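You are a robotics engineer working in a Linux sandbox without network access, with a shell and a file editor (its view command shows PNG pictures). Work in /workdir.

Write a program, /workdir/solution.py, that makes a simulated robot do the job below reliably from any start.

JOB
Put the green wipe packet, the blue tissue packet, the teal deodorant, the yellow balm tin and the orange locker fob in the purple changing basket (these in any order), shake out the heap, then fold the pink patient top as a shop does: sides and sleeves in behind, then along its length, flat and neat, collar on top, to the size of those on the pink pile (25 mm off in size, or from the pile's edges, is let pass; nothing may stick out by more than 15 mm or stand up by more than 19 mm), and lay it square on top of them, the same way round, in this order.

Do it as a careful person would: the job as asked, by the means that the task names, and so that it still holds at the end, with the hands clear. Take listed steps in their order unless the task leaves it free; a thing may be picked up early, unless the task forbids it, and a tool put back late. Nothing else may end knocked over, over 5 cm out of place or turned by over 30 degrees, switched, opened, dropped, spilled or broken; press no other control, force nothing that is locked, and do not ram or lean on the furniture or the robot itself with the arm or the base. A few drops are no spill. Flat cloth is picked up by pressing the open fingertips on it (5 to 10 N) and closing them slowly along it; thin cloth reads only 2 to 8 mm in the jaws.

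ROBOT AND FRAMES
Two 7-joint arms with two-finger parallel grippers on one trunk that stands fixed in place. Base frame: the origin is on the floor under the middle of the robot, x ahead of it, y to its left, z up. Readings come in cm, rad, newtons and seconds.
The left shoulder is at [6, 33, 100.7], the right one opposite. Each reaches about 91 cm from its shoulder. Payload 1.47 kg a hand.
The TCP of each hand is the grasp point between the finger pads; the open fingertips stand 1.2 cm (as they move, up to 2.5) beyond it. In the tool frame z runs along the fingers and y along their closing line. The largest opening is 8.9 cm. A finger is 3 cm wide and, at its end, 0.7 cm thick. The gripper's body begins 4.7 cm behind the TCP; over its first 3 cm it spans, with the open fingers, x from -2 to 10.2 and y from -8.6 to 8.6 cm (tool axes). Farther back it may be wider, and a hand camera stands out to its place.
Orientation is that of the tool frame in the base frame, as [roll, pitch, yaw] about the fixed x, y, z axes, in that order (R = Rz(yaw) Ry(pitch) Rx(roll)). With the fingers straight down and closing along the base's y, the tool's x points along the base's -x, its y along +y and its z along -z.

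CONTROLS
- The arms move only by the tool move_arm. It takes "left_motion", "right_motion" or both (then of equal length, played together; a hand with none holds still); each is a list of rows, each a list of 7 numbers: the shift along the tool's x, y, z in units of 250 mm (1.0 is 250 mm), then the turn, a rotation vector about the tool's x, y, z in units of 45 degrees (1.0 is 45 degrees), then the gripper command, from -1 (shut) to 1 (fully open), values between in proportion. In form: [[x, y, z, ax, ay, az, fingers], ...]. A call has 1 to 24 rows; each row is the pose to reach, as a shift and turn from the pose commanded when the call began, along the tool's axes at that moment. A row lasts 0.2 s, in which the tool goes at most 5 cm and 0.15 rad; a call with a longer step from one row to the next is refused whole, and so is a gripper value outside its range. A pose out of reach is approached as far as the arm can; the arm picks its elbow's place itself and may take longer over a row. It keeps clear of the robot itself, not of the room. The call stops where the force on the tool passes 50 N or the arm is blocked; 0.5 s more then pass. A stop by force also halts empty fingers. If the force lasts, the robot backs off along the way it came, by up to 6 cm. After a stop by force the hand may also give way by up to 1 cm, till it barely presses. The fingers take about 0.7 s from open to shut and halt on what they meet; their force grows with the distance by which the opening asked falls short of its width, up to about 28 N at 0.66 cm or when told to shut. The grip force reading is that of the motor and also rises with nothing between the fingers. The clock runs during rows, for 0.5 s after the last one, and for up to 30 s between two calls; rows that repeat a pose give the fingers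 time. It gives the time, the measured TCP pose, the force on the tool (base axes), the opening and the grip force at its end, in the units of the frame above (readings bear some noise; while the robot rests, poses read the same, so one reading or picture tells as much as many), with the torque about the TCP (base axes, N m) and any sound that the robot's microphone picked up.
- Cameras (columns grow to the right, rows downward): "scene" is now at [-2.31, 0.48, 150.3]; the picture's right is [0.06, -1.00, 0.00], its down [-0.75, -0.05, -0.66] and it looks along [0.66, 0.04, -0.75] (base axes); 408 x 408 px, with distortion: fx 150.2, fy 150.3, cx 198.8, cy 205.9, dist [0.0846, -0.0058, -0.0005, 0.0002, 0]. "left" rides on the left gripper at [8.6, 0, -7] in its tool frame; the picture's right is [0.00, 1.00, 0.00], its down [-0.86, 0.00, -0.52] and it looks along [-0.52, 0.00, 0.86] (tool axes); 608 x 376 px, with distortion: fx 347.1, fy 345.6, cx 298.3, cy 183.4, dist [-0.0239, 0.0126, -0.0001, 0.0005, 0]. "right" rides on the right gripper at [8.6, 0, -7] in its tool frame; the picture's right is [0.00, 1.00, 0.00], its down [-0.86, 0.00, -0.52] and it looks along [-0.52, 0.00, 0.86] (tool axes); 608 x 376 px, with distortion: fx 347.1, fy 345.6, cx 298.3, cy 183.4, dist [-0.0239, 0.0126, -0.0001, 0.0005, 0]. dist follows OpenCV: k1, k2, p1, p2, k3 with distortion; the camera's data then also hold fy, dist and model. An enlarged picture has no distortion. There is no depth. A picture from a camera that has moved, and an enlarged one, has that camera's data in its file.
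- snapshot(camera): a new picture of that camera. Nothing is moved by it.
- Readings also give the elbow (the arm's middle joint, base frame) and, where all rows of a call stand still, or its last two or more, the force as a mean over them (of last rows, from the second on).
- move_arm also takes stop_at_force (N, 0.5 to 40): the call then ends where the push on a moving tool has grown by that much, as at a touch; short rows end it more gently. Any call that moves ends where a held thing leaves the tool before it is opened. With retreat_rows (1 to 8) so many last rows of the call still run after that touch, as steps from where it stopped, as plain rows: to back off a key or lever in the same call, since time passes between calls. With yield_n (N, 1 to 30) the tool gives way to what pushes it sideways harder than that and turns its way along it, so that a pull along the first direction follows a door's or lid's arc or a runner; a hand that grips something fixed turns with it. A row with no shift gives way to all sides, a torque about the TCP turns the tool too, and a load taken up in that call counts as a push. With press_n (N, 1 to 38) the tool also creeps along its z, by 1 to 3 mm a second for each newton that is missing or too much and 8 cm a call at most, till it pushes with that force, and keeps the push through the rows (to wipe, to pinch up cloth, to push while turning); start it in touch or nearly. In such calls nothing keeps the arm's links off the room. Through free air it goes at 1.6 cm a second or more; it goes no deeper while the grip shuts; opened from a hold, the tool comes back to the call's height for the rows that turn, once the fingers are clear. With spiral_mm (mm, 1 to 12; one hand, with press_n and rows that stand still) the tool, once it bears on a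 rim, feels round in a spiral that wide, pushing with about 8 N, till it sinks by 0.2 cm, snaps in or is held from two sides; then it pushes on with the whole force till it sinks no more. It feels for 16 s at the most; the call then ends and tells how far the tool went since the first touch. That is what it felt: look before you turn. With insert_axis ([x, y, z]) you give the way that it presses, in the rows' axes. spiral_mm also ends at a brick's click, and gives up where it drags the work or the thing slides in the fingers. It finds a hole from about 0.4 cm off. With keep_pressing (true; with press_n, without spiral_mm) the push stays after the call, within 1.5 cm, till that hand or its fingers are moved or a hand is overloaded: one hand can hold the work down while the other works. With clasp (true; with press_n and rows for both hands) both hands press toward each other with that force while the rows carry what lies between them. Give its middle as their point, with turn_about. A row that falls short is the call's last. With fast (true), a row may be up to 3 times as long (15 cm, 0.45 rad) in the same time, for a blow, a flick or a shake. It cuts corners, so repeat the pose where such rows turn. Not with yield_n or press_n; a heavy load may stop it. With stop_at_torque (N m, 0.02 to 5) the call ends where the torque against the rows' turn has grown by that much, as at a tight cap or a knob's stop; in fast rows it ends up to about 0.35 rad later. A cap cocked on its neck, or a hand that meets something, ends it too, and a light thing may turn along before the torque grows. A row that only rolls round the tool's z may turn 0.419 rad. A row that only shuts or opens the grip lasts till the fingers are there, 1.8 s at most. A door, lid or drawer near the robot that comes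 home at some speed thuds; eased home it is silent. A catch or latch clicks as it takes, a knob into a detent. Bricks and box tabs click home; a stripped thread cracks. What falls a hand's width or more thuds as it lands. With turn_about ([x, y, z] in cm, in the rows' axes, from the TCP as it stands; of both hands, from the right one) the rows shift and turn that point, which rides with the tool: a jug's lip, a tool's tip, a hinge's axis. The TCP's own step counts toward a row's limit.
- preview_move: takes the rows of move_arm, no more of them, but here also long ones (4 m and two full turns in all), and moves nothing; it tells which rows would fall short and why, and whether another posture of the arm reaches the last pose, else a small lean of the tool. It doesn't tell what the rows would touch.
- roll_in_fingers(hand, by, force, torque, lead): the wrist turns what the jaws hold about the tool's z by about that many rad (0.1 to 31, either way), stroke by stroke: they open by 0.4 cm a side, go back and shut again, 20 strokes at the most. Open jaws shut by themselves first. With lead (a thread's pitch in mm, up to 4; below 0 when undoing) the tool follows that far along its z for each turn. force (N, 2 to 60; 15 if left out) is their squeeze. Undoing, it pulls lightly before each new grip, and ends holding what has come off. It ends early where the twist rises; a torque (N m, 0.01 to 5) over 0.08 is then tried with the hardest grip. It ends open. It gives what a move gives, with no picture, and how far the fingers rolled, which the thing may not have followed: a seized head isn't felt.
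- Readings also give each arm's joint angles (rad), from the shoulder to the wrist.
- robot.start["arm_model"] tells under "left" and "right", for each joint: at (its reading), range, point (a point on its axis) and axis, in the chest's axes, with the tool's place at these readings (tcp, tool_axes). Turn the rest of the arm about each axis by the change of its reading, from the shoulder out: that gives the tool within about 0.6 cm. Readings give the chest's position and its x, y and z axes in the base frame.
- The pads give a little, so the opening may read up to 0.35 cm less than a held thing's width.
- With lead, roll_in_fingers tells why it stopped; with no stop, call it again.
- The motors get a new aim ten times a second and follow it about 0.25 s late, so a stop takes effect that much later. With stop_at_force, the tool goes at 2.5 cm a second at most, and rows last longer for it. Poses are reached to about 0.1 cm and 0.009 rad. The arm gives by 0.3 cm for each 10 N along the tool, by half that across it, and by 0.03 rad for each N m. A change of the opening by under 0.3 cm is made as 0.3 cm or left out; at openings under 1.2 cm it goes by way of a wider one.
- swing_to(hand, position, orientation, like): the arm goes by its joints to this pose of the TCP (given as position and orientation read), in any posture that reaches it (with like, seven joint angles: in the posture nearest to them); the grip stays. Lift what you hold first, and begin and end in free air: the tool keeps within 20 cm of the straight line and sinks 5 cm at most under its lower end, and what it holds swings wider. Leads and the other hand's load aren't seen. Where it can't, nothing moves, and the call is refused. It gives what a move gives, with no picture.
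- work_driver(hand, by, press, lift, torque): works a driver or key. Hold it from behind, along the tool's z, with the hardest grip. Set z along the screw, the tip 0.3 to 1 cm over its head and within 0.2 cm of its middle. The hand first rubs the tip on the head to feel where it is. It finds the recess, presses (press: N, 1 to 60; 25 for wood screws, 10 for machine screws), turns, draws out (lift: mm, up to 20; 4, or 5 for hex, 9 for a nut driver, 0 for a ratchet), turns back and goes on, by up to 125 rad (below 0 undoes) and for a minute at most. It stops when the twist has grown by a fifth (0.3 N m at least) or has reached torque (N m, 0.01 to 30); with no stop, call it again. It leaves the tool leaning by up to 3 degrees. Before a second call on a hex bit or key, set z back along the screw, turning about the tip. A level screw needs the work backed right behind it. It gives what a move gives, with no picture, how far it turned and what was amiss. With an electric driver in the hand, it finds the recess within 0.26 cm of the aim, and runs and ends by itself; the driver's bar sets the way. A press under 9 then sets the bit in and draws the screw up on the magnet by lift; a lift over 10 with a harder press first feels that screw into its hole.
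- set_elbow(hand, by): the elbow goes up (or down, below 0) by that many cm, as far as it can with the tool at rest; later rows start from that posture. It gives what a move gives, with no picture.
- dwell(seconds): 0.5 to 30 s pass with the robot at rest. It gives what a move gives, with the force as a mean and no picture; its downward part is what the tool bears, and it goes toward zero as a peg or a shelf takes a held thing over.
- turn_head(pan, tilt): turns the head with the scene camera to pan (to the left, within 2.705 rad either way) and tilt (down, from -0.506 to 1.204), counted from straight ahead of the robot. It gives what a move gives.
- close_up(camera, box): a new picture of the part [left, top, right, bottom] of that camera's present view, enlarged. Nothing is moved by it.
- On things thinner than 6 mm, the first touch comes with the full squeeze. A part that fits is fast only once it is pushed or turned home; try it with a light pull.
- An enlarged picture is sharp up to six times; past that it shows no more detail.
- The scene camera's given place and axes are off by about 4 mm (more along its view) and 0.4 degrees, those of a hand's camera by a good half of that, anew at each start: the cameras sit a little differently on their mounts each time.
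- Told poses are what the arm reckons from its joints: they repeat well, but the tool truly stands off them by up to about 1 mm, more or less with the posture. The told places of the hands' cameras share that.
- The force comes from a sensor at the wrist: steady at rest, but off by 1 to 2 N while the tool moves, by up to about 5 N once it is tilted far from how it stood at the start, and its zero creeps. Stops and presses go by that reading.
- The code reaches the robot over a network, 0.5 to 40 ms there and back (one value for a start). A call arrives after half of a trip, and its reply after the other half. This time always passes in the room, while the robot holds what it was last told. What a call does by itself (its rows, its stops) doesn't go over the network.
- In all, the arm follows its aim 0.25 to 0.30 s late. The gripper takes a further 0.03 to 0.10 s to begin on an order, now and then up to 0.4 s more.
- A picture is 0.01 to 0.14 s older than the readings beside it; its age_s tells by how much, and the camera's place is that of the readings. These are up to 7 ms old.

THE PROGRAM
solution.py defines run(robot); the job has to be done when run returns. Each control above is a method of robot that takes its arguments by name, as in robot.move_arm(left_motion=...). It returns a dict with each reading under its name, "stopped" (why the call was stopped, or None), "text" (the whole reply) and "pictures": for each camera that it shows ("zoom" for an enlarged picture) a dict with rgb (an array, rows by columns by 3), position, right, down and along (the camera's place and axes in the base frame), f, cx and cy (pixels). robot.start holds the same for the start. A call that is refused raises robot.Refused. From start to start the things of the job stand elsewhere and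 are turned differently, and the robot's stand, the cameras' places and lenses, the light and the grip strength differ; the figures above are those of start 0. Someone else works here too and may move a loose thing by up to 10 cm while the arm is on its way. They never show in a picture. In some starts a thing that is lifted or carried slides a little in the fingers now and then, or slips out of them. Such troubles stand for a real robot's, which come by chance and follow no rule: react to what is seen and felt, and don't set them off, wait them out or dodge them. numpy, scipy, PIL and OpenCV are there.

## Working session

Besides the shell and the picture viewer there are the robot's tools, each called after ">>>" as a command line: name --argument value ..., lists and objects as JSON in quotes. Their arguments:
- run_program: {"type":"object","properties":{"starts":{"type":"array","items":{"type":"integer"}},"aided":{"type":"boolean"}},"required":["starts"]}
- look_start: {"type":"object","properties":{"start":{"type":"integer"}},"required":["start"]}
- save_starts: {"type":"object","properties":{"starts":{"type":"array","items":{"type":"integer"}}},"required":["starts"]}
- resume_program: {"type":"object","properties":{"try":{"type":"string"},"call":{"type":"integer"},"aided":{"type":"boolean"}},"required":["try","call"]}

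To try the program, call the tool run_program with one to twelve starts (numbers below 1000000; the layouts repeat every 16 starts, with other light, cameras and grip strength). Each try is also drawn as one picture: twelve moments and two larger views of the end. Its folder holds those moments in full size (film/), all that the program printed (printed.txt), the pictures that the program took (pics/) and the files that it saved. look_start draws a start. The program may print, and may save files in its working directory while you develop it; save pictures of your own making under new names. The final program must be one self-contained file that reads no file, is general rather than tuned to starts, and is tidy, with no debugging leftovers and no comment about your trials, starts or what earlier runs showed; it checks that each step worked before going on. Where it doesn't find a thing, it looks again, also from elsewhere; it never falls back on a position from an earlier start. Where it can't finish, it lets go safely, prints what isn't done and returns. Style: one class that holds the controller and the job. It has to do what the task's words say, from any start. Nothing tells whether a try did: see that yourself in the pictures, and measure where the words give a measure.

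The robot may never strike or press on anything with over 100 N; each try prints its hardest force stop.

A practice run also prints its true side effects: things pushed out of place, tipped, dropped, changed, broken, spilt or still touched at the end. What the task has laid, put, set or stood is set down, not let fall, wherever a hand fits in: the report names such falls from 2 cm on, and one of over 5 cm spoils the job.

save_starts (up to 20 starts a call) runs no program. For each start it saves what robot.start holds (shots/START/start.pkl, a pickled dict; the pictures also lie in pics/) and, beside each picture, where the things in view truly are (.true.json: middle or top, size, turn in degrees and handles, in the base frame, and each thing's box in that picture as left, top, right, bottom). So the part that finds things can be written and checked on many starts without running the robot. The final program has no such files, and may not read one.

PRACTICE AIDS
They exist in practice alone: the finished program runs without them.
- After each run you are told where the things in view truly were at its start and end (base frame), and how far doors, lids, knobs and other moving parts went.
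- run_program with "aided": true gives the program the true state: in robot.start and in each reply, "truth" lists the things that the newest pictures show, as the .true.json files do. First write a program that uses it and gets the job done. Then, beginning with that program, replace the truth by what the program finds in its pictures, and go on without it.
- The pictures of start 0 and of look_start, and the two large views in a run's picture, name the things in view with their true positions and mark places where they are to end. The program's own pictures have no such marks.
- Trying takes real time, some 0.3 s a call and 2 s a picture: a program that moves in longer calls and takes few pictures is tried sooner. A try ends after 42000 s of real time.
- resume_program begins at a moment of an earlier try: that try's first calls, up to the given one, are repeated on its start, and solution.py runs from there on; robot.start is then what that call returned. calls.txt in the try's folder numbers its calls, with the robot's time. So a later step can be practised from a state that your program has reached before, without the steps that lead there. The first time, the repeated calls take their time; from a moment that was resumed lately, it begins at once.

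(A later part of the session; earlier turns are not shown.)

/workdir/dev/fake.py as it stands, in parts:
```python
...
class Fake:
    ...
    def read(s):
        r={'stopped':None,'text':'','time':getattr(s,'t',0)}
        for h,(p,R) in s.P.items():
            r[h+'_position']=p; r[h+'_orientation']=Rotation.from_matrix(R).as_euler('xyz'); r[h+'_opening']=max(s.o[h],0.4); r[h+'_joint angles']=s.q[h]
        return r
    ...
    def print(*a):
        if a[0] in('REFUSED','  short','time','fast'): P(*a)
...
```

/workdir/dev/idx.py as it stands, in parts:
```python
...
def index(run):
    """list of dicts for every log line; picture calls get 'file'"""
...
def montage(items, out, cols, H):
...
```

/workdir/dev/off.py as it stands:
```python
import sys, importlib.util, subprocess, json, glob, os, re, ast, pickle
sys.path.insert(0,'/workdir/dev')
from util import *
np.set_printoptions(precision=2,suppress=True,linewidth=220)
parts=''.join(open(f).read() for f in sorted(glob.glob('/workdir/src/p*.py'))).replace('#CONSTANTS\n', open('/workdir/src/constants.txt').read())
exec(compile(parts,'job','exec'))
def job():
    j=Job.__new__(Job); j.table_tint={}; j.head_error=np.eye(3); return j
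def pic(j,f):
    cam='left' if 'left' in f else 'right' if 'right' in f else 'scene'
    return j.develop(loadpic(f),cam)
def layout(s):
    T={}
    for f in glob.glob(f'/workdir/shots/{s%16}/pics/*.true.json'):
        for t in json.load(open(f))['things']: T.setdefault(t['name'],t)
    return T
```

```bash
cd /workdir; for d in runs/027_start* runs/029_start*; do echo "## $d"; grep -E "^(lacks|strip|landed|stack|Mishap)" $d/log.txt | cut -c1-230; done; cat dev/top2.py; cat dev/sq.py
```

```text
## runs/027_start400
lacks [np.float64(0.20000000000000284), np.float64(-0.04999999999999716)]
strip -9.864506377580629 [49.6 49.8 49.8 49.6 49.5 49.4 49.4 49.6] [76.4 76.4 76.2 76.  76.2 76.6 76.6 76.6] [26.8 26.6 26.4 26.4 26.7 27.2 27.2 27. ] 0.0011681547619050961 True
## runs/027_start401
Mishap: the top does not lie face up.
## runs/027_start402
lacks [np.float64(1.4500000000000028), np.float64(0.7000000000000028)]
lacks [np.float64(0.5398641103522124), np.float64(0.45577583453112425)]
strip -3.5234734582684863 [51.  51.1 51.  50.8 50.6 50.6 50.8 51.2] [77.6 77.4 77.4 77.4 77.6 77.8 77.6 77.4] [26.6 26.3 26.4 26.6 27.  27.2 26.8 26.2] -0.0008110119047610182 True
## runs/027_start406
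## runs/027_start407
## runs/027_start408
Mishap: the top does not lie face up.
## runs/027_start409
Mishap: the collar is not where it should be.
## runs/027_start410
Mishap: the collar is not where it should be.
lacks [np.float64(3.200000000000003), np.float64(1.2000000000000028)]
lacks [np.float64(1.8787158047909571), np.float64(0.6215813869629443)]
lacks [np.float64(1.9821987288651286), np.float64(0.7264330482475856)]
strip 0.7491403646399248 [53.6 54.2 54.8 55.2 56.  56.4 56.6 57.4] [81.  81.2 81.6 82.2 82.8 83.2 83.6 83.6] [27.4 27.  26.8 27.  26.8 26.8 27.  26.2] 0.11869345238095423 True
## runs/027_start411
Mishap: the top does not lie face up.
## runs/027_start412
## runs/027_start414
Mishap: the top lies out of reach.
## runs/027_start415
lacks [np.float64(1.4500000000000028), np.float64(1.9500000000000028)]
lacks [np.float64(0.37345972658197013), np.float64(0.864902652037415)]
strip -1.1330222713843086 [52.  51.8 51.6 51.6 51.4 51.4 51.2 51.4] [79.  78.8 78.6 78.6 78.4 78.4 78.  77.6] [27.  27.  27.  27.  27.  27.  26.8 26.2] -0.033630952380952636 True
## runs/029_start512
lacks [np.float64(1.4500000000000028), np.float64(0.7000000000000028)]
lacks [np.float64(0.28341709874376875), np.float64(0.4135120917647299)]
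strip -7.134357557099653 [50.  50.  50.2 50.2 50.2 50.4 50.4 50.6] [77.2 77.  77.  77.2 77.4 77.4 77.4 77.4] [27.2 27.  26.8 27.  27.2 27.  27.  26.8] 0.01726190476190536 True
landed 17.176666666666666
stack [-18.6 -15.8  79.3] [18.2 14.8 79.3] 0.88146526
## runs/029_start513
lacks [np.float64(0.9500000000000028), np.float64(1.2000000000000028)]
strip 3.5093494921837958 [51.2 50.  50.2 50.  50.  50.  50.  50. ] [77.  77.  77.  77.  77.2 77.4 77.6 77.6] [25.8 27.  26.8 27.  27.2 27.4 27.6 27.6] -0.0005952380952370084 True
landed 17.509999999999998
stack [-18.4 -14.6  79.3] [17.8 14.6 79.3] 0.90042824
## runs/029_start515
lacks [np.float64(0.9500000000000028), np.float64(1.2000000000000028)]
strip -0.9249437558691639 [50.8 50.  50.  49.8 49.8 49.6 49.6 49.8] [76.4 76.2 76.  76.  75.8 76.2 76.6 76.8] [25.6 26.2 26.  26.2 26.  26.6 27.  27. ] -0.007440476190475598 True
landed 15.081666666666667
landed 19.573333333333334
stack [-17.6 -16.4  79.3] [20.  15.2 79.3] 0.68563086
## runs/029_start516
lacks [np.float64(1.9500000000000028), np.float64(1.4500000000000028)]
lacks [np.float64(0.6700855353436168), np.float64(0.50389406503038)]
strip -2.824735810129758 [51.4 51.  51.  51.  51.  51.  51.4 52. ] [77.4 77.6 77.8 78.  78.4 78.4 78.2 77.8] [26.  26.6 26.8 27.  27.4 27.4 26.8 25.8] 0.021130952380952105 True
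landed 14.986666666666668
landed 19.34166666666667
stack [-17.4 -15.2  79.3] [19.4 15.6 79.3] 0.8953371
## runs/029_start517
Mishap: the top is not in the fingers.
lacks [np.float64(1.9112500000000097), np.float64(0.7000000000000028)]
lacks [np.float64(0.7569107354258193), np.float64(0.4355814877916089)]
Mishap: the collar is not where it should be.
Mishap: the hem's corners were not found.
## runs/029_start519
lacks [np.float64(0.9500000000000028), np.float64(1.7000000000000028)]
lacks [np.float64(1.183562275939778), np.float64(1.429602697827434)]
strip -4.6710808785482865 [51.4 51.2 51.2 51.  50.8 50.8 50.6 50.8] [77.8 77.6 77.6 77.6 77.6 77.6 77.2 77. ] [26.4 26.4 26.4 26.6 26.8 26.8 26.6 26.2] -0.024107142857142633 True
landed 17.15
stack [-18.2 -16.2  79.3] [18.6 14.  79.3] 0.8174969
## runs/029_start520
Mishap: the top is not in the fingers.
lacks [np.float64(0.9500000000000028), np.float64(1.7000000000000028)]
lacks [np.float64(0.7230556693810541), np.float64(1.4344760548313928)]
lacks [np.float64(0.9123492198928744), np.float64(1.6281793575527814)]
strip -8.129509745282709 [53.4 52.8 52.4 52.  51.8 51.4 51.2 51. ] [80.1 79.6 79.1 78.8 78.6 78.6 78.4 77.8] [26.7 26.8 26.7 26.8 26.8 27.2 27.2 26.8] -0.07636309523809605 True
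landed 18.009999999999998
stack [-18.4 -15.6  79.3] [19.  14.6 79.3] 0.7745922
## runs/029_start522
lacks [np.float64(1.2000000000000028), np.float64(0.9500000000000028)]
lacks [np.float64(0.44792062771816177), np.float64(0.38081300393011475)]
strip 0.4957732475349218 [51.4 50.6 50.6 50.6 50.8 51.  51.2 51.2] [77.4 77.2 76.8 77.  77.2 77.2 77.4 77.2] [26.  26.6 26.2 26.4 26.4 26.2 26.2 26. ] 0.005952380952382112 True
landed 15.543333333333333
landed 17.34166666666667
stack [-17.8 -15.   79.3] [18.  15.8 79.3] 0.9163325
## runs/029_start523
lacks [np.float64(1.1875000000000142), np.float64(0.9500000000000028)]
strip -1.085109858343357 [51.6 50.2 50.2 50.2 50.  50.  50.  50.2] [77.2 77.  76.8 76.8 77.  76.8 76.8 76.4] [25.6 26.8 26.6 26.6 27.  26.8 26.8 26.2] -0.02678571428571381 True
landed 17.25
stack [-17.6 -15.   79.3] [18.4 14.2 79.3] 0.88893706
## runs/029_start524
lacks [np.float64(2.700000000000003), np.float64(2.450000000000003)]
lacks [np.float64(0.5253272104116178), np.float64(0.8604783793650057)]
strip -1.2458796760237534 [52.2 52.6 52.8 52.8 53.  52.8 52.4 52.8] [81.  81.  81.2 81.2 81.2 81.2 80.8 80. ] [28.8 28.4 28.4 28.4 28.2 28.4 28.4 27.2] -0.007038690476190265 True
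landed 18.126666666666665
stack [-17.4 -15.2  79.3] [19.4 15.  79.3] 0.6452763
## runs/029_start525
lacks [np.float64(0.9500000000000028), np.float64(-0.04999999999999716)]
strip -8.171230401484989 [49.6 50.  49.6 49.8 49.8 49.8 50.2 50.6] [77.4 77.6 77.8 78.  78.2 78.2 78.  77.4] [27.8 27.6 28.2 28.2 28.4 28.4 27.8 26.8] 0.018305059523810292 True
landed 17.156666666666666
stack [-18.6 -17.4  79.3] [18.  16.  79.3] 0.88777417
Mishap: the top does not lie square on the pile.
Mishap: the top could not be pinched.
Mishap: the top could not be pinched.
Mishap: the top could not be pinched.
Mishap: the top could not be pinched.
Mishap: the top could not be pinched.
Mishap: the top could not be pinched.
Mishap: the top could not be pinched.
Mishap: the top could not be pinched.
Mishap: the top could not be pinched.
## runs/029_start526
lacks [np.float64(1.4500000000000028), np.float64(1.7000000000000028)]
lacks [np.float64(0.6732274723868414), np.float64(0.9411578745359463)]
strip 6.0972151135656265 [50.6 50.6 50.6 50.6 50.6 50.6 50.6 50.8] [77.6 77.8 77.8 77.8 77.8 78.  77.8 77.6] [27.  27.2 27.2 27.2 27.2 27.4 27.2 26.8] 0.002976190476191662 True
landed 17.91
stack [-17.6 -16.2  79.3] [19.  16.4 79.3] 0.7222958
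# usage: top2.py RUN... : first right-hand picture of each view pair, rectified in the pile's frame
import sys; ARGS=sys.argv[1:]; __name__='x'
exec(open('/workdir/dev/necks.py').read())
ims=[]
for a in ARGS:
  for RUN in sorted(glob.glob(f'/workdir/runs/{a}*')):
    idx=index(RUN); S=state(idx); j=job(); j.table_tint={'right':0,'left':0,'scene':0}
    if not S: continue
    c,ang=np.array(S['pile'][0]),S['pile'][1]
    for i,v in list(enumerate(e for e in range(len(idx)) if idx[e]['line'].startswith('== views')))[:2]:
            d=[e for e in idx[v:] if 'file' in e and '_right' in e['file']][0]
            p=pic(j,d['file']); g=j.level_grid((-25,25),(-21,21),79.2,0.1); g=np.dstack([g[...,:2]@j.turned(ang).T+c,g[...,2]])
            im=np.ascontiguousarray(cv2.remap(cv2.imread(d['file']),j.project(p,g).astype(np.float32),None,cv2.INTER_LINEAR)[::-1,::-1])
            px=lambda q:(int((21-q[1])*10),int((25-q[0])*10))
            for m,col in((0,(0,255,0)),(2.5,(0,255,255))): cv2.rectangle(im,px((18.6+m,14.3+m)),px((-18.6-m,-14.3-m)),col,1)
            T=d.get('truth'); loc=lambda q:(np.array(q[:2])-c)@j.turned(ang)
            if T:
              for q in T['own_corners'][:2]: cv2.circle(im,px(loc(q)),3,(255,0,0),-1)
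              for q in T['own_corners'][2:]: cv2.circle(im,px(loc(q)),3,(255,255,0),-1)
              for q in T['corners']: cv2.circle(im,px(loc(q)),3,(0,0,255),-1)
              cv2.putText(im,f"{os.path.basename(RUN)} #{d['n']} top {T['top_z']}",(3,13),0,0.5,(0,0,0),1)
              print(os.path.basename(RUN),d['n'],'top',T['top_z'],'corners',[loc(q).round(1).tolist()+[q[2]] for q in T['corners']],'neck',loc(T['neck']))
            ims.append(im)
n=min(4,len(ims))
while len(ims)%n: ims.append(ims[0]*0)
cv2.imwrite('/tmp/t.png',np.vstack([np.hstack(ims[i:i+n]) for i in range(0,len(ims),n)]))
import sys; ARGS=sys.argv[1:]; __name__='x'
exec(open('/workdir/dev/necks.py').read())
for a in ARGS:
  for RUN in sorted(glob.glob(f'/workdir/runs/{a}*')):
    idx=index(RUN); S=state(idx); j=job()
    if not S: continue
    j.pile=(np.array(S['pile'][0]),S['pile'][1])
    first=[e for e in idx if 'file' in e and '_right' in e['file']][0]; P0=pic(j,first['file'])
    j.look_down=lambda *a:P0; print(os.path.basename(RUN),'pile only',end=' '); print(j.lies_square())
    for v in [e for e in range(len(idx)) if idx[e]['line'].startswith('== views')]:
        d=[e for e in idx[v:] if 'file' in e and '_right' in e['file']][0]; p=pic(j,d['file']); j.look_down=lambda *a:p
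        print('   ',d['n'],d.get('truth',{}).get('top_z'),end=' '); print(j.lies_square())
```

```bash
cd /workdir/dev; python3 top2.py 029 2>&1 | cut -c1-260; cat necks.py | head -60
```

```text
029_start512 212 top 81.6 corners [[-16.8, 12.8, 80.5], [-17.8, -11.8, 79.6], [14.2, -14.9, 78.3], [13.7, 14.4, 79.0]] neck [16.36 -0.96]
029_start513 317 top 81.6 corners [[15.0, 13.2, 79.8], [-17.0, 12.7, 79.3], [-17.0, -12.2, 80.2], [14.3, -12.8, 79.8]] neck [17.1   1.39]
029_start515 240 top 81.5 corners [[-15.5, 13.7, 79.7], [-16.8, -13.9, 79.0], [16.3, -15.8, 79.5], [15.2, 15.2, 78.6]] neck [18.62 -2.94]
029_start516 363 top 81.8 corners [[17.0, 12.4, 80.2], [-16.3, 13.8, 79.4], [-16.2, -14.4, 79.4], [14.1, -14.8, 77.9]] neck [18.53  1.41]
029_start519 411 top 81.6 corners [[-16.0, 13.4, 80.2], [-17.0, -12.5, 80.7], [15.0, -15.3, 77.3], [15.5, 13.4, 80.5]] neck [16.49 -2.02]
029_start520 275 top 81.8 corners [[-17.3, 13.3, 79.4], [-17.3, -12.9, 81.0], [14.1, -16.0, 78.7], [16.2, 12.6, 78.6]] neck [16.65 -3.22]
029_start522 229 top 81.4 corners [[15.0, 14.0, 79.7], [-16.5, 13.3, 79.4], [-16.8, -13.2, 78.9], [14.1, -15.1, 78.8]] neck [16.18  0.53]
029_start523 212 top 81.8 corners [[15.1, 13.3, 79.6], [-15.8, 14.1, 79.9], [-16.1, -13.0, 80.2], [14.3, -15.1, 79.1]] neck [16.28 -2.32]
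029_start524 214 top 82.9 corners [[-14.8, 15.2, 80.5], [-16.2, -13.9, 78.6], [14.9, -14.3, 78.6], [16.2, 10.6, 79.9]] neck [16.61  0.87]
029_start525 225 top 81.7 corners [[13.9, 16.6, 78.9], [-16.9, 13.2, 79.6], [-17.1, -13.3, 79.6], [14.6, -14.9, 77.6]] neck [16.27 -0.83]
029_start526 243 top 81.8 corners [[14.4, 16.1, 80.4], [-16.3, 13.2, 79.7], [-16.6, -13.9, 79.2], [14.3, -16.1, 78.8]] neck [16.85 -1.58]
exec(open('/workdir/dev/off.py').read())
from idx import *
import builtins
def state(idx):
    for d in idx:
        if 'STATE' in d['line']: return ast.literal_eval(d['line'].split('STATE ')[1])
def jobfor(run):
    idx=index(run); j=job(); S=state(idx); j.pile=(np.array(S['pile'][0]),S['pile'][1]); j.basket=(np.array(S['basket'][0]),S['basket'][1])
    j.head_error=Rotation.from_rotvec(S['head']).as_matrix(); seen=set()
    for d in idx:
        if 'file' in d:
            cam='left' if 'left' in d['file'] else 'right' if 'right' in d['file'] else 'scene'
            if cam not in seen: seen.add(cam); pic(j,d['file'])
            if len(seen)==3: break
    return j,idx
def rect(j,f,xs,ys,z=74.6,pitch=0.1):
    p=pic(j,f); g=j.level_grid(xs,ys,z,pitch); im=cv2.remap(cv2.imread(f),j.project(p,g).astype(np.float32),None,cv2.INTER_LINEAR)
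    return np.ascontiguousarray(im[::-1,::-1]), lambda q:(int((ys[1]-q[1])/pitch),int((xs[1]-q[0])/pitch))
def cases(runs,stage,cam,nth=0):
    for run in runs:
        j,idx=jobfor(run)
        for i,d in enumerate(idx):
            if d['line'].startswith('== '+stage):
                got=[]; truth=None
                for e in idx[i+1:]:
                    if e['line'].startswith('=='): break
                    truth=e.get('truth',truth)
                    if 'file' in e and cam in os.path.basename(e['file']): got.append((e,truth))
                if len(got)>nth: yield run,j,got[nth][0],got[nth][1]
if __name__=='__main__':
    ims=[]
    for run,j,d,T in cases(sorted(glob.glob('/workdir/runs/020_start*')),'take_side','left'):
        n=T['neck']; im,px=rect(j,d['file'],(n[0]-30,n[0]+10),(n[1]-30,n[1]+30),pitch=0.1)
        cv2.circle(im,px(n),3,(0,0,255),-1)
        for c in T['own_corners'][2:]: cv2.circle(im,px(c),3,(255,0,0),-1)
        h=T['own_corners']; cv2.putText(im,f"{run[-3:]} #{d['n']} {'front' if h[0][1]>h[1][1] else 'back'} {n}",(3,13),0,0.45,(0,255,255),1); ims.append(im)
    while len(ims)%3: ims.append(ims[0]*0)
    cv2.imwrite('/tmp/m.png',np.vstack([np.hstack(ims[i:i+3]) for i in range(0,len(ims),3)]))
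```

View /tmp/t.png

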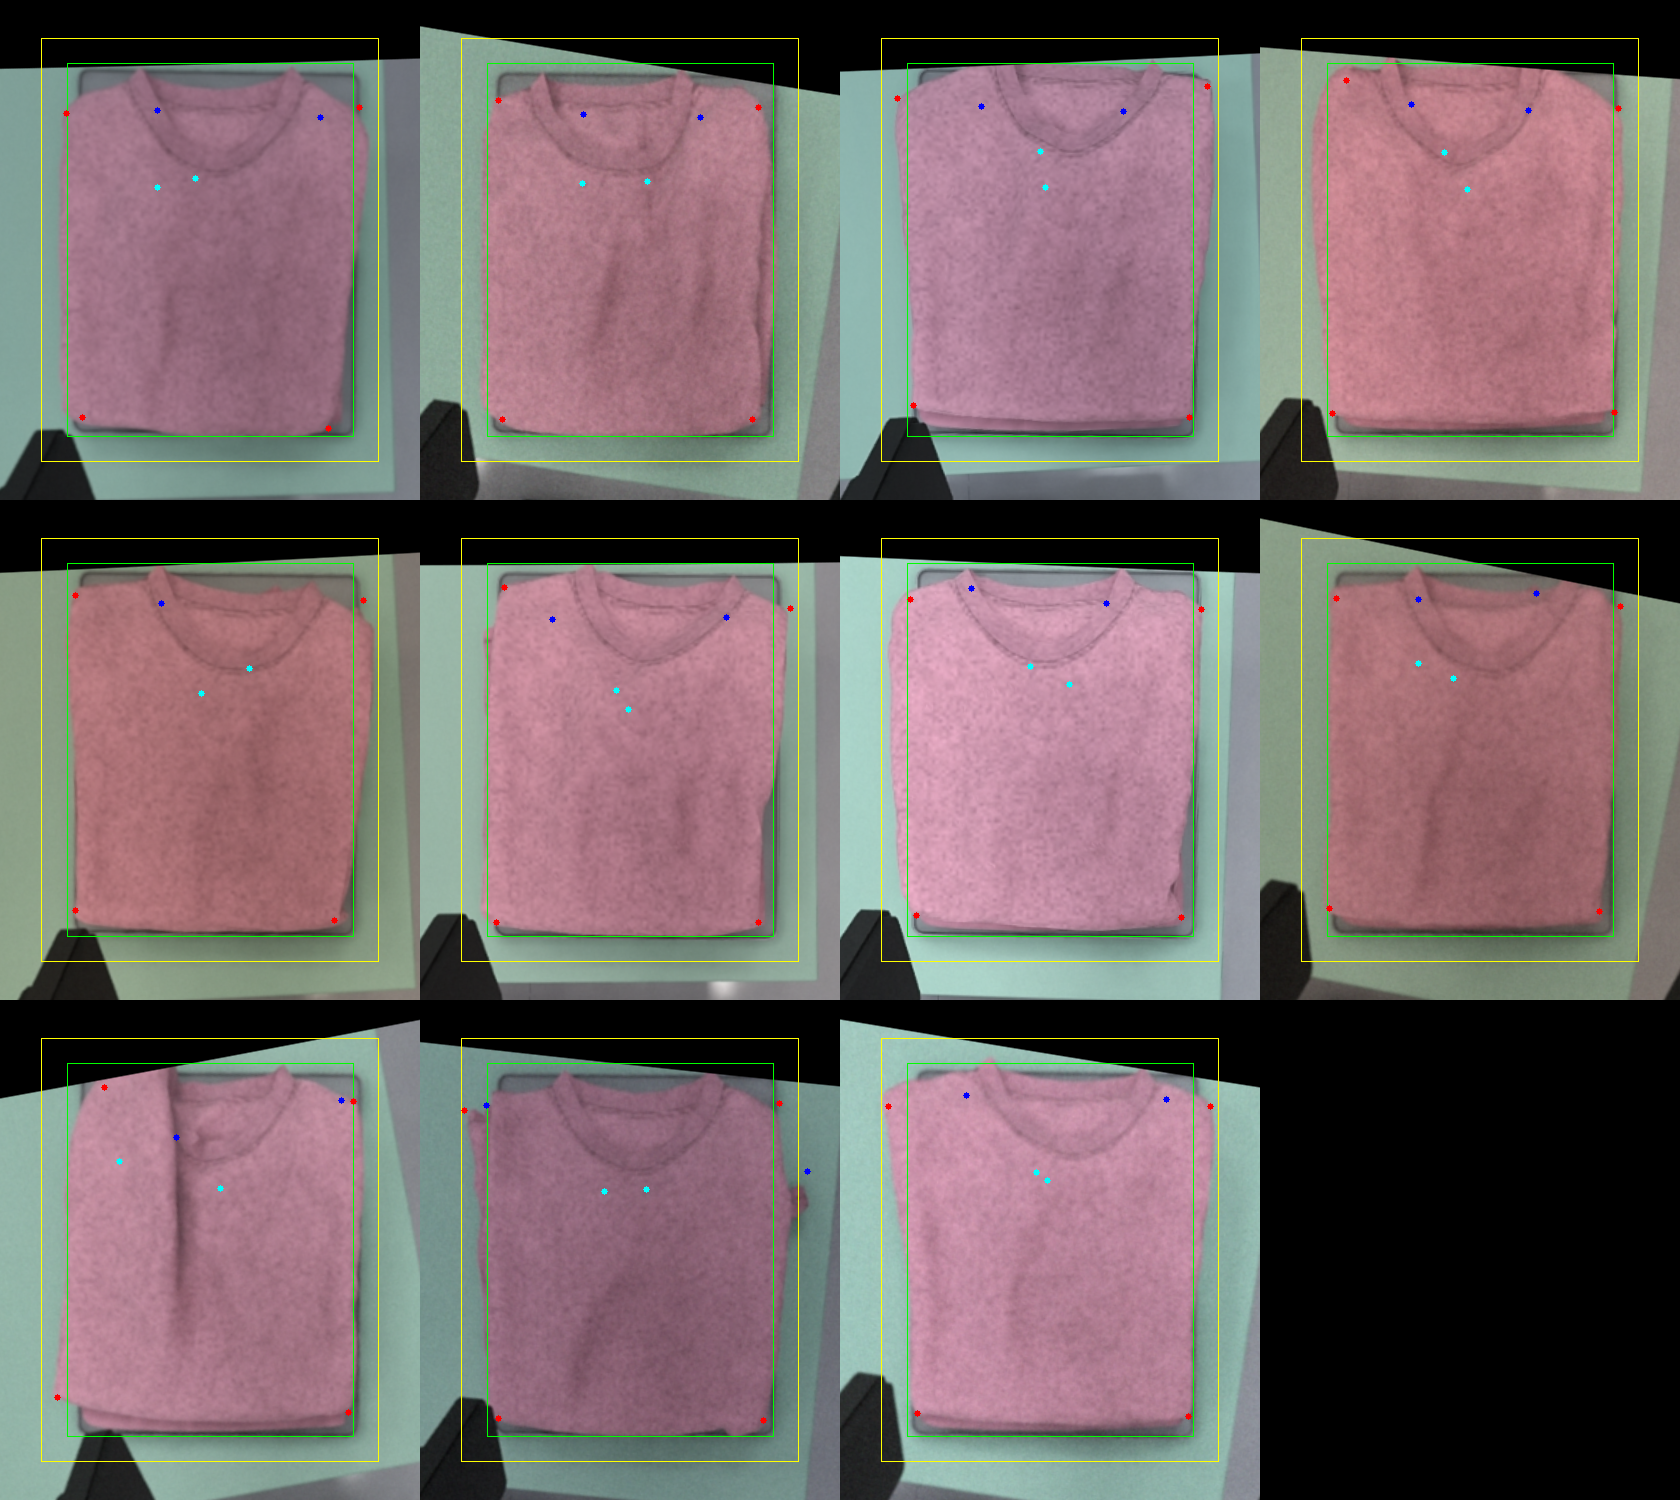

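```bash
cd /workdir; ls runs/029_start512 | head -20; ls runs/029_start512/pics | tail -5; tail -c 1500 runs/029_start512/calls.txt; python3 - <<'E'
import glob,json
for f in sorted(glob.glob('/workdir/runs/029_start512/**/*.json',recursive=True))[-3:]:
    print(f, open(f).read()[:600])
E
ls runs | tail -30; cat dev/idx.py
```

```text
calls.txt
film
film.png
log.txt
pics
printed.txt
solution.py
247_zoom.png
250_right.json
250_right.png
252_right.json
252_right.png
move_arm
145 243.0 s move_arm
146 245.2 s swing_to
147 245.2 s close_up
148 247.5 s move_arm
149 256.3 s move_arm
150 257.6 s move_arm
151 261.3 s move_arm
152 262.9 s move_arm
153 263.6 s move_arm
154 264.4 s move_arm
155 267.6 s move_arm
156 267.6 s close_up
157 268.8 s move_arm
158 272.3 s move_arm
159 273.9 s move_arm
160 273.9 s close_up
161 275.9 s move_arm
162 277.1 s move_arm
163 277.1 s snapshot
164 279.2 s move_arm
165 283.4 s move_arm
166 284.1 s move_arm
167 287.1 s move_arm
168 289.6 s move_arm
169 292.6 s move_arm
170 292.6 s snapshot
171 295.8 s move_arm
172 304.2 s move_arm
173 304.9 s move_arm
174 310.5 s move_arm
175 312.1 s move_arm
176 312.8 s move_arm
177 313.6 s move_arm
178 316.8 s move_arm
179 316.9 s close_up
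180 322.4 s move_arm
181 323.8 s move_arm
182 323.8 s close_up
183 324.6 s move_arm
184 324.6 s close_up
185 326.2 s move_arm
186 330.3 s move_arm
187 332.1 s swing_to
188 335.0 s move_arm
189 335.1 s snapshot
190 337.6 s move_arm
191 341.0 s move_arm
192 349.9 s move_arm
193 350.7 s move_arm
194 355.3 s move_arm
195 355.3 s close_up
196 359.2 s move_arm
197 361.5 s move_arm
198 361.5 s close_up
199 364.0 s move_arm
200 364.0 s close_up
201 367.2 s move_arm
202 371.4 s move_arm
203 372.9 s swing_to
204 378.3 s move_arm
205 383.6 s move_arm
206 389.1 s move_arm
207 394.7 s move_arm
208 397.0 s move_arm
209 397.0 s snapshot
210 397.1 s close_up
211 399.1 s move_arm
212 399.1 s snapshot
213 401.0 s move_arm
214 401.1 s snapshot
215 403.8 s move_arm
/workdir/runs/029_start512/pics/247_zoom.json {"position": [-1.36, 1.32, 152.4], "right": [0.1479, -0.989, 0.0], "down": [-0.5598, -0.0837, -0.8244], "along": [0.8154, 0.1219, -0.566], "f": 552.5, "cx": -75.6, "cy": 35.8, "age_s": 0.042}
/workdir/runs/029_start512/pics/250_right.json {"position": [62.32, -37.33, 126.63], "right": [-0.0026, -1.0, -0.0037], "down": [-0.9969, 0.0029, -0.0789], "along": [0.0789, 0.0035, -0.9969], "f": 347.1, "cx": 298.3, "cy": 183.4, "fy": 345.6, "dist": [-0.0239, 0.0126, -0.0001, 0.0005, 0], "model": "radial", "age_s": 0.021}
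/workdir/runs/029_start512/pics/252_right.json {"position": [62.22, -25.53, 126.61], "right": [-0.0026, -1.0, -0.0039], "down": [-0.9969, 0.0029, -0.0794], "along": [0.0794, 0.0036, -0.9969], "f": 347.1, "cx": 298.3, "cy": 183.4, "fy": 345.6, "dist": [-0.0239, 0.0126, -0.0001, 0.0005, 0], "model": "radial", "age_s": 0.028}
026_start307
026_start308
026_start309
026_start310
026_start311
027_start400
027_start401
027_start402
027_start406
027_start407
027_start408
027_start409
027_start410
027_start411
027_start412
027_start414
027_start415
028_start412
029_start512
029_start513
029_start515
029_start516
029_start517
029_start519
029_start520
029_start522
029_start523
029_start524
029_start525
029_start526
import re, glob, os, sys, ast, numpy as np
def index(run):
    """list of dicts for every log line; picture calls get 'file'"""
    files = sorted(f for f in glob.glob(run + '/pics/*.png') if not os.path.basename(f).startswith('000'))
    out = []; k = len(files) - len(re.findall(r'^#\d+ \d+s (?:snapshot|close_up)', open(run + '/log.txt').read(), re.M)); k = max(k, 0)
    for l in open(run + '/log.txt'):
        l = l.rstrip('\n'); d = dict(line=l)
        m = re.match(r'#(\d+) (\d+)s (\w+)', l)
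        if m:
            d.update(n=int(m[1]), real=int(m[2]), call=m[3])
            t = re.search(r"TRUTH (\{.*?\})", l)
            if t: d['truth'] = ast.literal_eval(t[1])
            for h in 'lr':
                p = re.search(r'\| %s \[(.*?)\] F \[(.*?)\] o ([\d.]+)' % h, l)
                if p: d[h] = np.array(p[1].split(), float); d[h + 'F'] = np.array(p[2].split(), float); d[h + 'o'] = float(p[3])
            t = re.search(r' t ([\d.]+) late', l)
            if t: d['t'] = float(t[1])
            if m[3] in ('snapshot', 'close_up') and k < len(files): d['file'] = files[k]; k += 1
        out.append(d)
    return out
def before(idx, prefix):
    res = []; last = None
    for d in idx:
        if 'file' in d: last = d
        if d['line'].startswith(prefix): res.append((last, d['line']))
    return res
def montage(items, out, cols, H):
    import cv2
    ims = []
    for f, label in items:
        im = cv2.imread(f); im = cv2.resize(im, (int(im.shape[1] * H / im.shape[0]), H), interpolation=cv2.INTER_AREA)
        cv2.putText(im, label, (3, 13), 0, 0.42, (0, 255, 255), 1); ims.append(im)
    rows = [np.hstack(ims[i:i + cols]) for i in range(0, len(ims), cols)]
    W = max(r.shape[1] for r in rows)
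    cv2.imwrite(out, np.vstack([np.pad(r, ((0, 0), (0, W - r.shape[1]), (0, 0))) for r in rows]))
```

```bash
cd /workdir; python3 - <<'E'
import glob,json
f=sorted(glob.glob('/workdir/shots/*/pics/*scene.true.json'))[0]
d=json.load(open(f))
for t in (d if isinstance(d,list) else d.get('things',d)):
    if 'top' in t['name']: print(t)
E
cd dev; cat > hang.py <<'E'
import sys; ARGS=sys.argv[1:]; __name__='x'
exec(open('/workdir/dev/necks.py').read())
items=[]
for RUN in sorted(glob.glob(f'/workdir/runs/{ARGS[0]}*')):
    idx=index(RUN)
    for stage,nth in (('take_crease',0),('lay_on_pile',0),('lay_on_pile',1)):
        ii=[i for i,d in enumerate(idx) if d['line'].startswith('== '+stage)]
        if not ii: continue
        fs=[e for e in idx[ii[0]:] if 'file' in e]
        items.append((fs[nth]['file'],RUN[-3:]+' '+stage))
montage(items[:18] if ARGS[1]=='0' else items[18:],'/tmp/m.png',6,300)
E
python3 hang.py 029 1
```

```text
{'name': 'pink patient top', 'centre': [80.2, 14.3, 78.4], 'corners': [[86.5, 21.8, 80.1], [71.1, 21.3, 74.3], [73.6, -0.3, 74.7], [91.1, 7.1, 75.0]], 'top_z': 88.4, 'own_corners': [[70.8, 13.4, 74.4], [81.2, 16.1, 74.2], [72.1, 1.7, 75.2], [73.3, 20.2, 74.1]], 'lies_open': 0.12, 'neck': [91.1, 11.1, 74.5], 'box': [173, 168, 207, 199]}
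```

View /tmp/m.png

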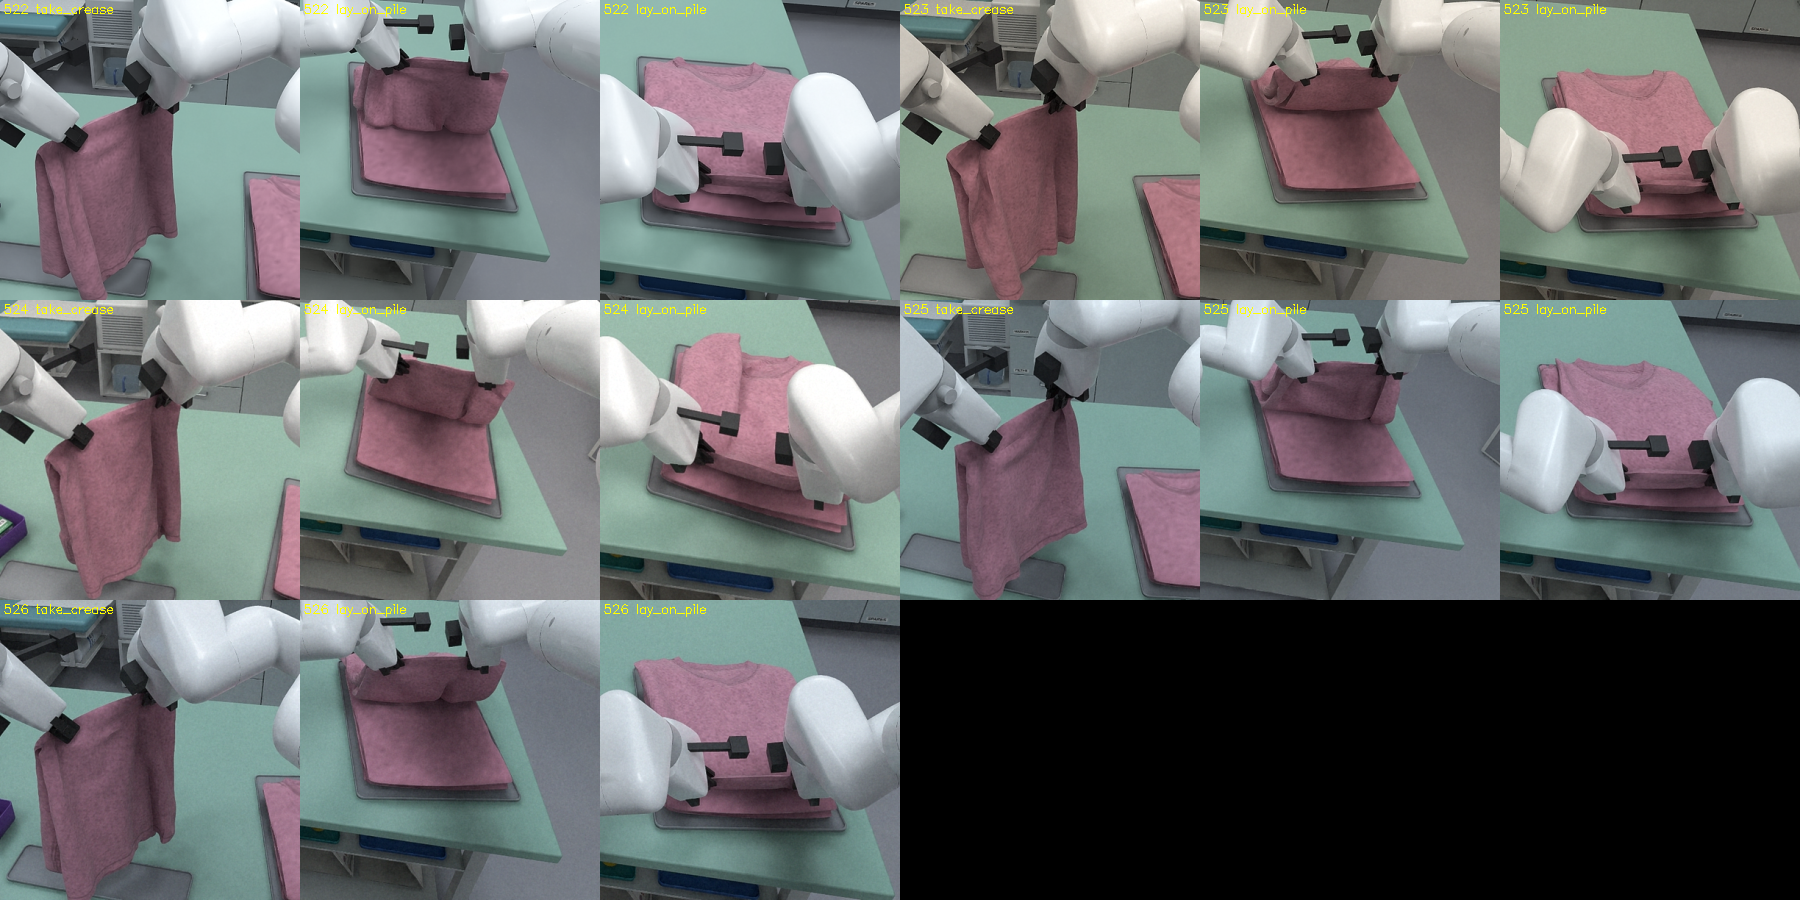

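```bash
cd /workdir/dev; cat stereo.py; time python3 stereo.py 029 2>&1 | cut -c1-200
```

```text
# usage: stereo.py RUN... : height maps from the last pairs of right-hand pictures
import sys; ARGS=sys.argv[1:]; __name__='x'
exec(open('/workdir/dev/necks.py').read())
def heights(j,files,c,ang,pitch=0.15):
    g0=j.level_grid((-24,24),(-20,20),0,pitch); xy=g0[...,:2]@j.turned(ang).T+c; P=[pic(j,f) for f in files]
    L=[np.log(cv2.GaussianBlur(cv2.imread(f).astype(np.float32).mean(2),(0,0),0.7)+4) for f in files]; L=[np.clip(l-cv2.GaussianBlur(l,(0,0),4),-.08,.08) for l in L]
    zs=np.arange(74,85,0.15); sc=[]
    for z in zs:
        g=np.dstack([xy,np.full(xy.shape[:2],z)]); a,b=[cv2.remap(l,j.project(p,g).astype(np.float32),None,cv2.INTER_LINEAR) for l,p in zip(L,P)]
        B=lambda v:cv2.GaussianBlur(v,(0,0),4.5); sc.append(B(a*b)/np.sqrt(B(a*a)*B(b*b)+1e-12))
    sc=np.array(sc); H=zs[sc.argmax(0)]; g=np.dstack([xy,H])
    ims=[cv2.remap(cv2.imread(f),j.project(p,g).astype(np.float32),None,cv2.INTER_LINEAR) for f,p in zip(files,P)]
    pink=np.all([im[...,2].astype(int)>im[...,1].astype(int)+25 for im in ims],0)&(sc.max(0)>0.45)
    return g0,H,pink,ims[0]
if True:
  out=[]
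  for a in ARGS:
   for RUN in sorted(glob.glob(f'/workdir/runs/{a}*')):
    idx=index(RUN); S=state(idx); j=job(); j.table_tint={'right':0,'left':0,'scene':0}
    for i,d in enumerate(idx):
        if d['line'].startswith('== views'):
            ds=[e for e in idx[i:] if 'file' in e and '_right' in e['file']][:2]
            g0,H,pink,im=heights(j,[e['file'] for e in ds],np.array(S['pile'][0]),S['pile'][1])
            v=cv2.applyColorMap(np.clip((H-78.3)/4.5*255,0,255).astype(np.uint8),cv2.COLORMAP_JET); v[~pink]=im[~pink]//2
            v=cv2.resize(np.ascontiguousarray(v[::-1,::-1]),None,fx=1.5,fy=1.5); px=lambda q:(int((20-q[1])*10),int((24-q[0])*10))
            cv2.rectangle(v,px((18.6,14.3)),px((-18.6,-14.3)),(255,255,255),1)
            h=H[pink]-78.3; msg=f"{os.path.basename(RUN)} med {np.median(h):.1f} p90 {np.percentile(h,90):.1f} p99 {np.percentile(h,99):.1f} top {ds[0].get('truth',{}).get('top_z',0)-78.3:.1f}"
            cv2.putText(v,msg,(3,13),0,0.42,(255,255,255),1); print(msg); out.append(v)
  n=min(4,len(out))
  while len(out)%n: out.append(out[0]*0)
  cv2.imwrite('/tmp/t.png',np.vstack([np.hstack(out[i:i+n]) for i in range(0,len(out),n)]))
029_start512 med 2.3 p90 3.1 p99 3.4 top 3.3
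029_start513 med 2.0 p90 2.6 p99 2.9 top 3.3
029_start515 med 2.2 p90 2.9 p99 3.4 top 3.2
029_start516 med 2.3 p90 3.2 p99 3.7 top 3.5
029_start519 med 1.9 p90 2.5 p99 2.9 top 3.3
029_start520 med 1.7 p90 2.3 p99 2.8 top 3.5
029_start522 med 2.3 p90 2.9 p99 3.4 top 3.1
029_start523 med 1.9 p90 2.5 p99 2.8 top 3.5
029_start524 med 2.3 p90 3.2 p99 4.1 top 4.6
029_start525 med 1.9 p90 2.6 p99 2.9 top 3.4
029_start526 med 2.3 p90 3.1 p99 3.5 top 3.5
real	0m8.660s
user	0m7.790s
sys	0m0.381s
```

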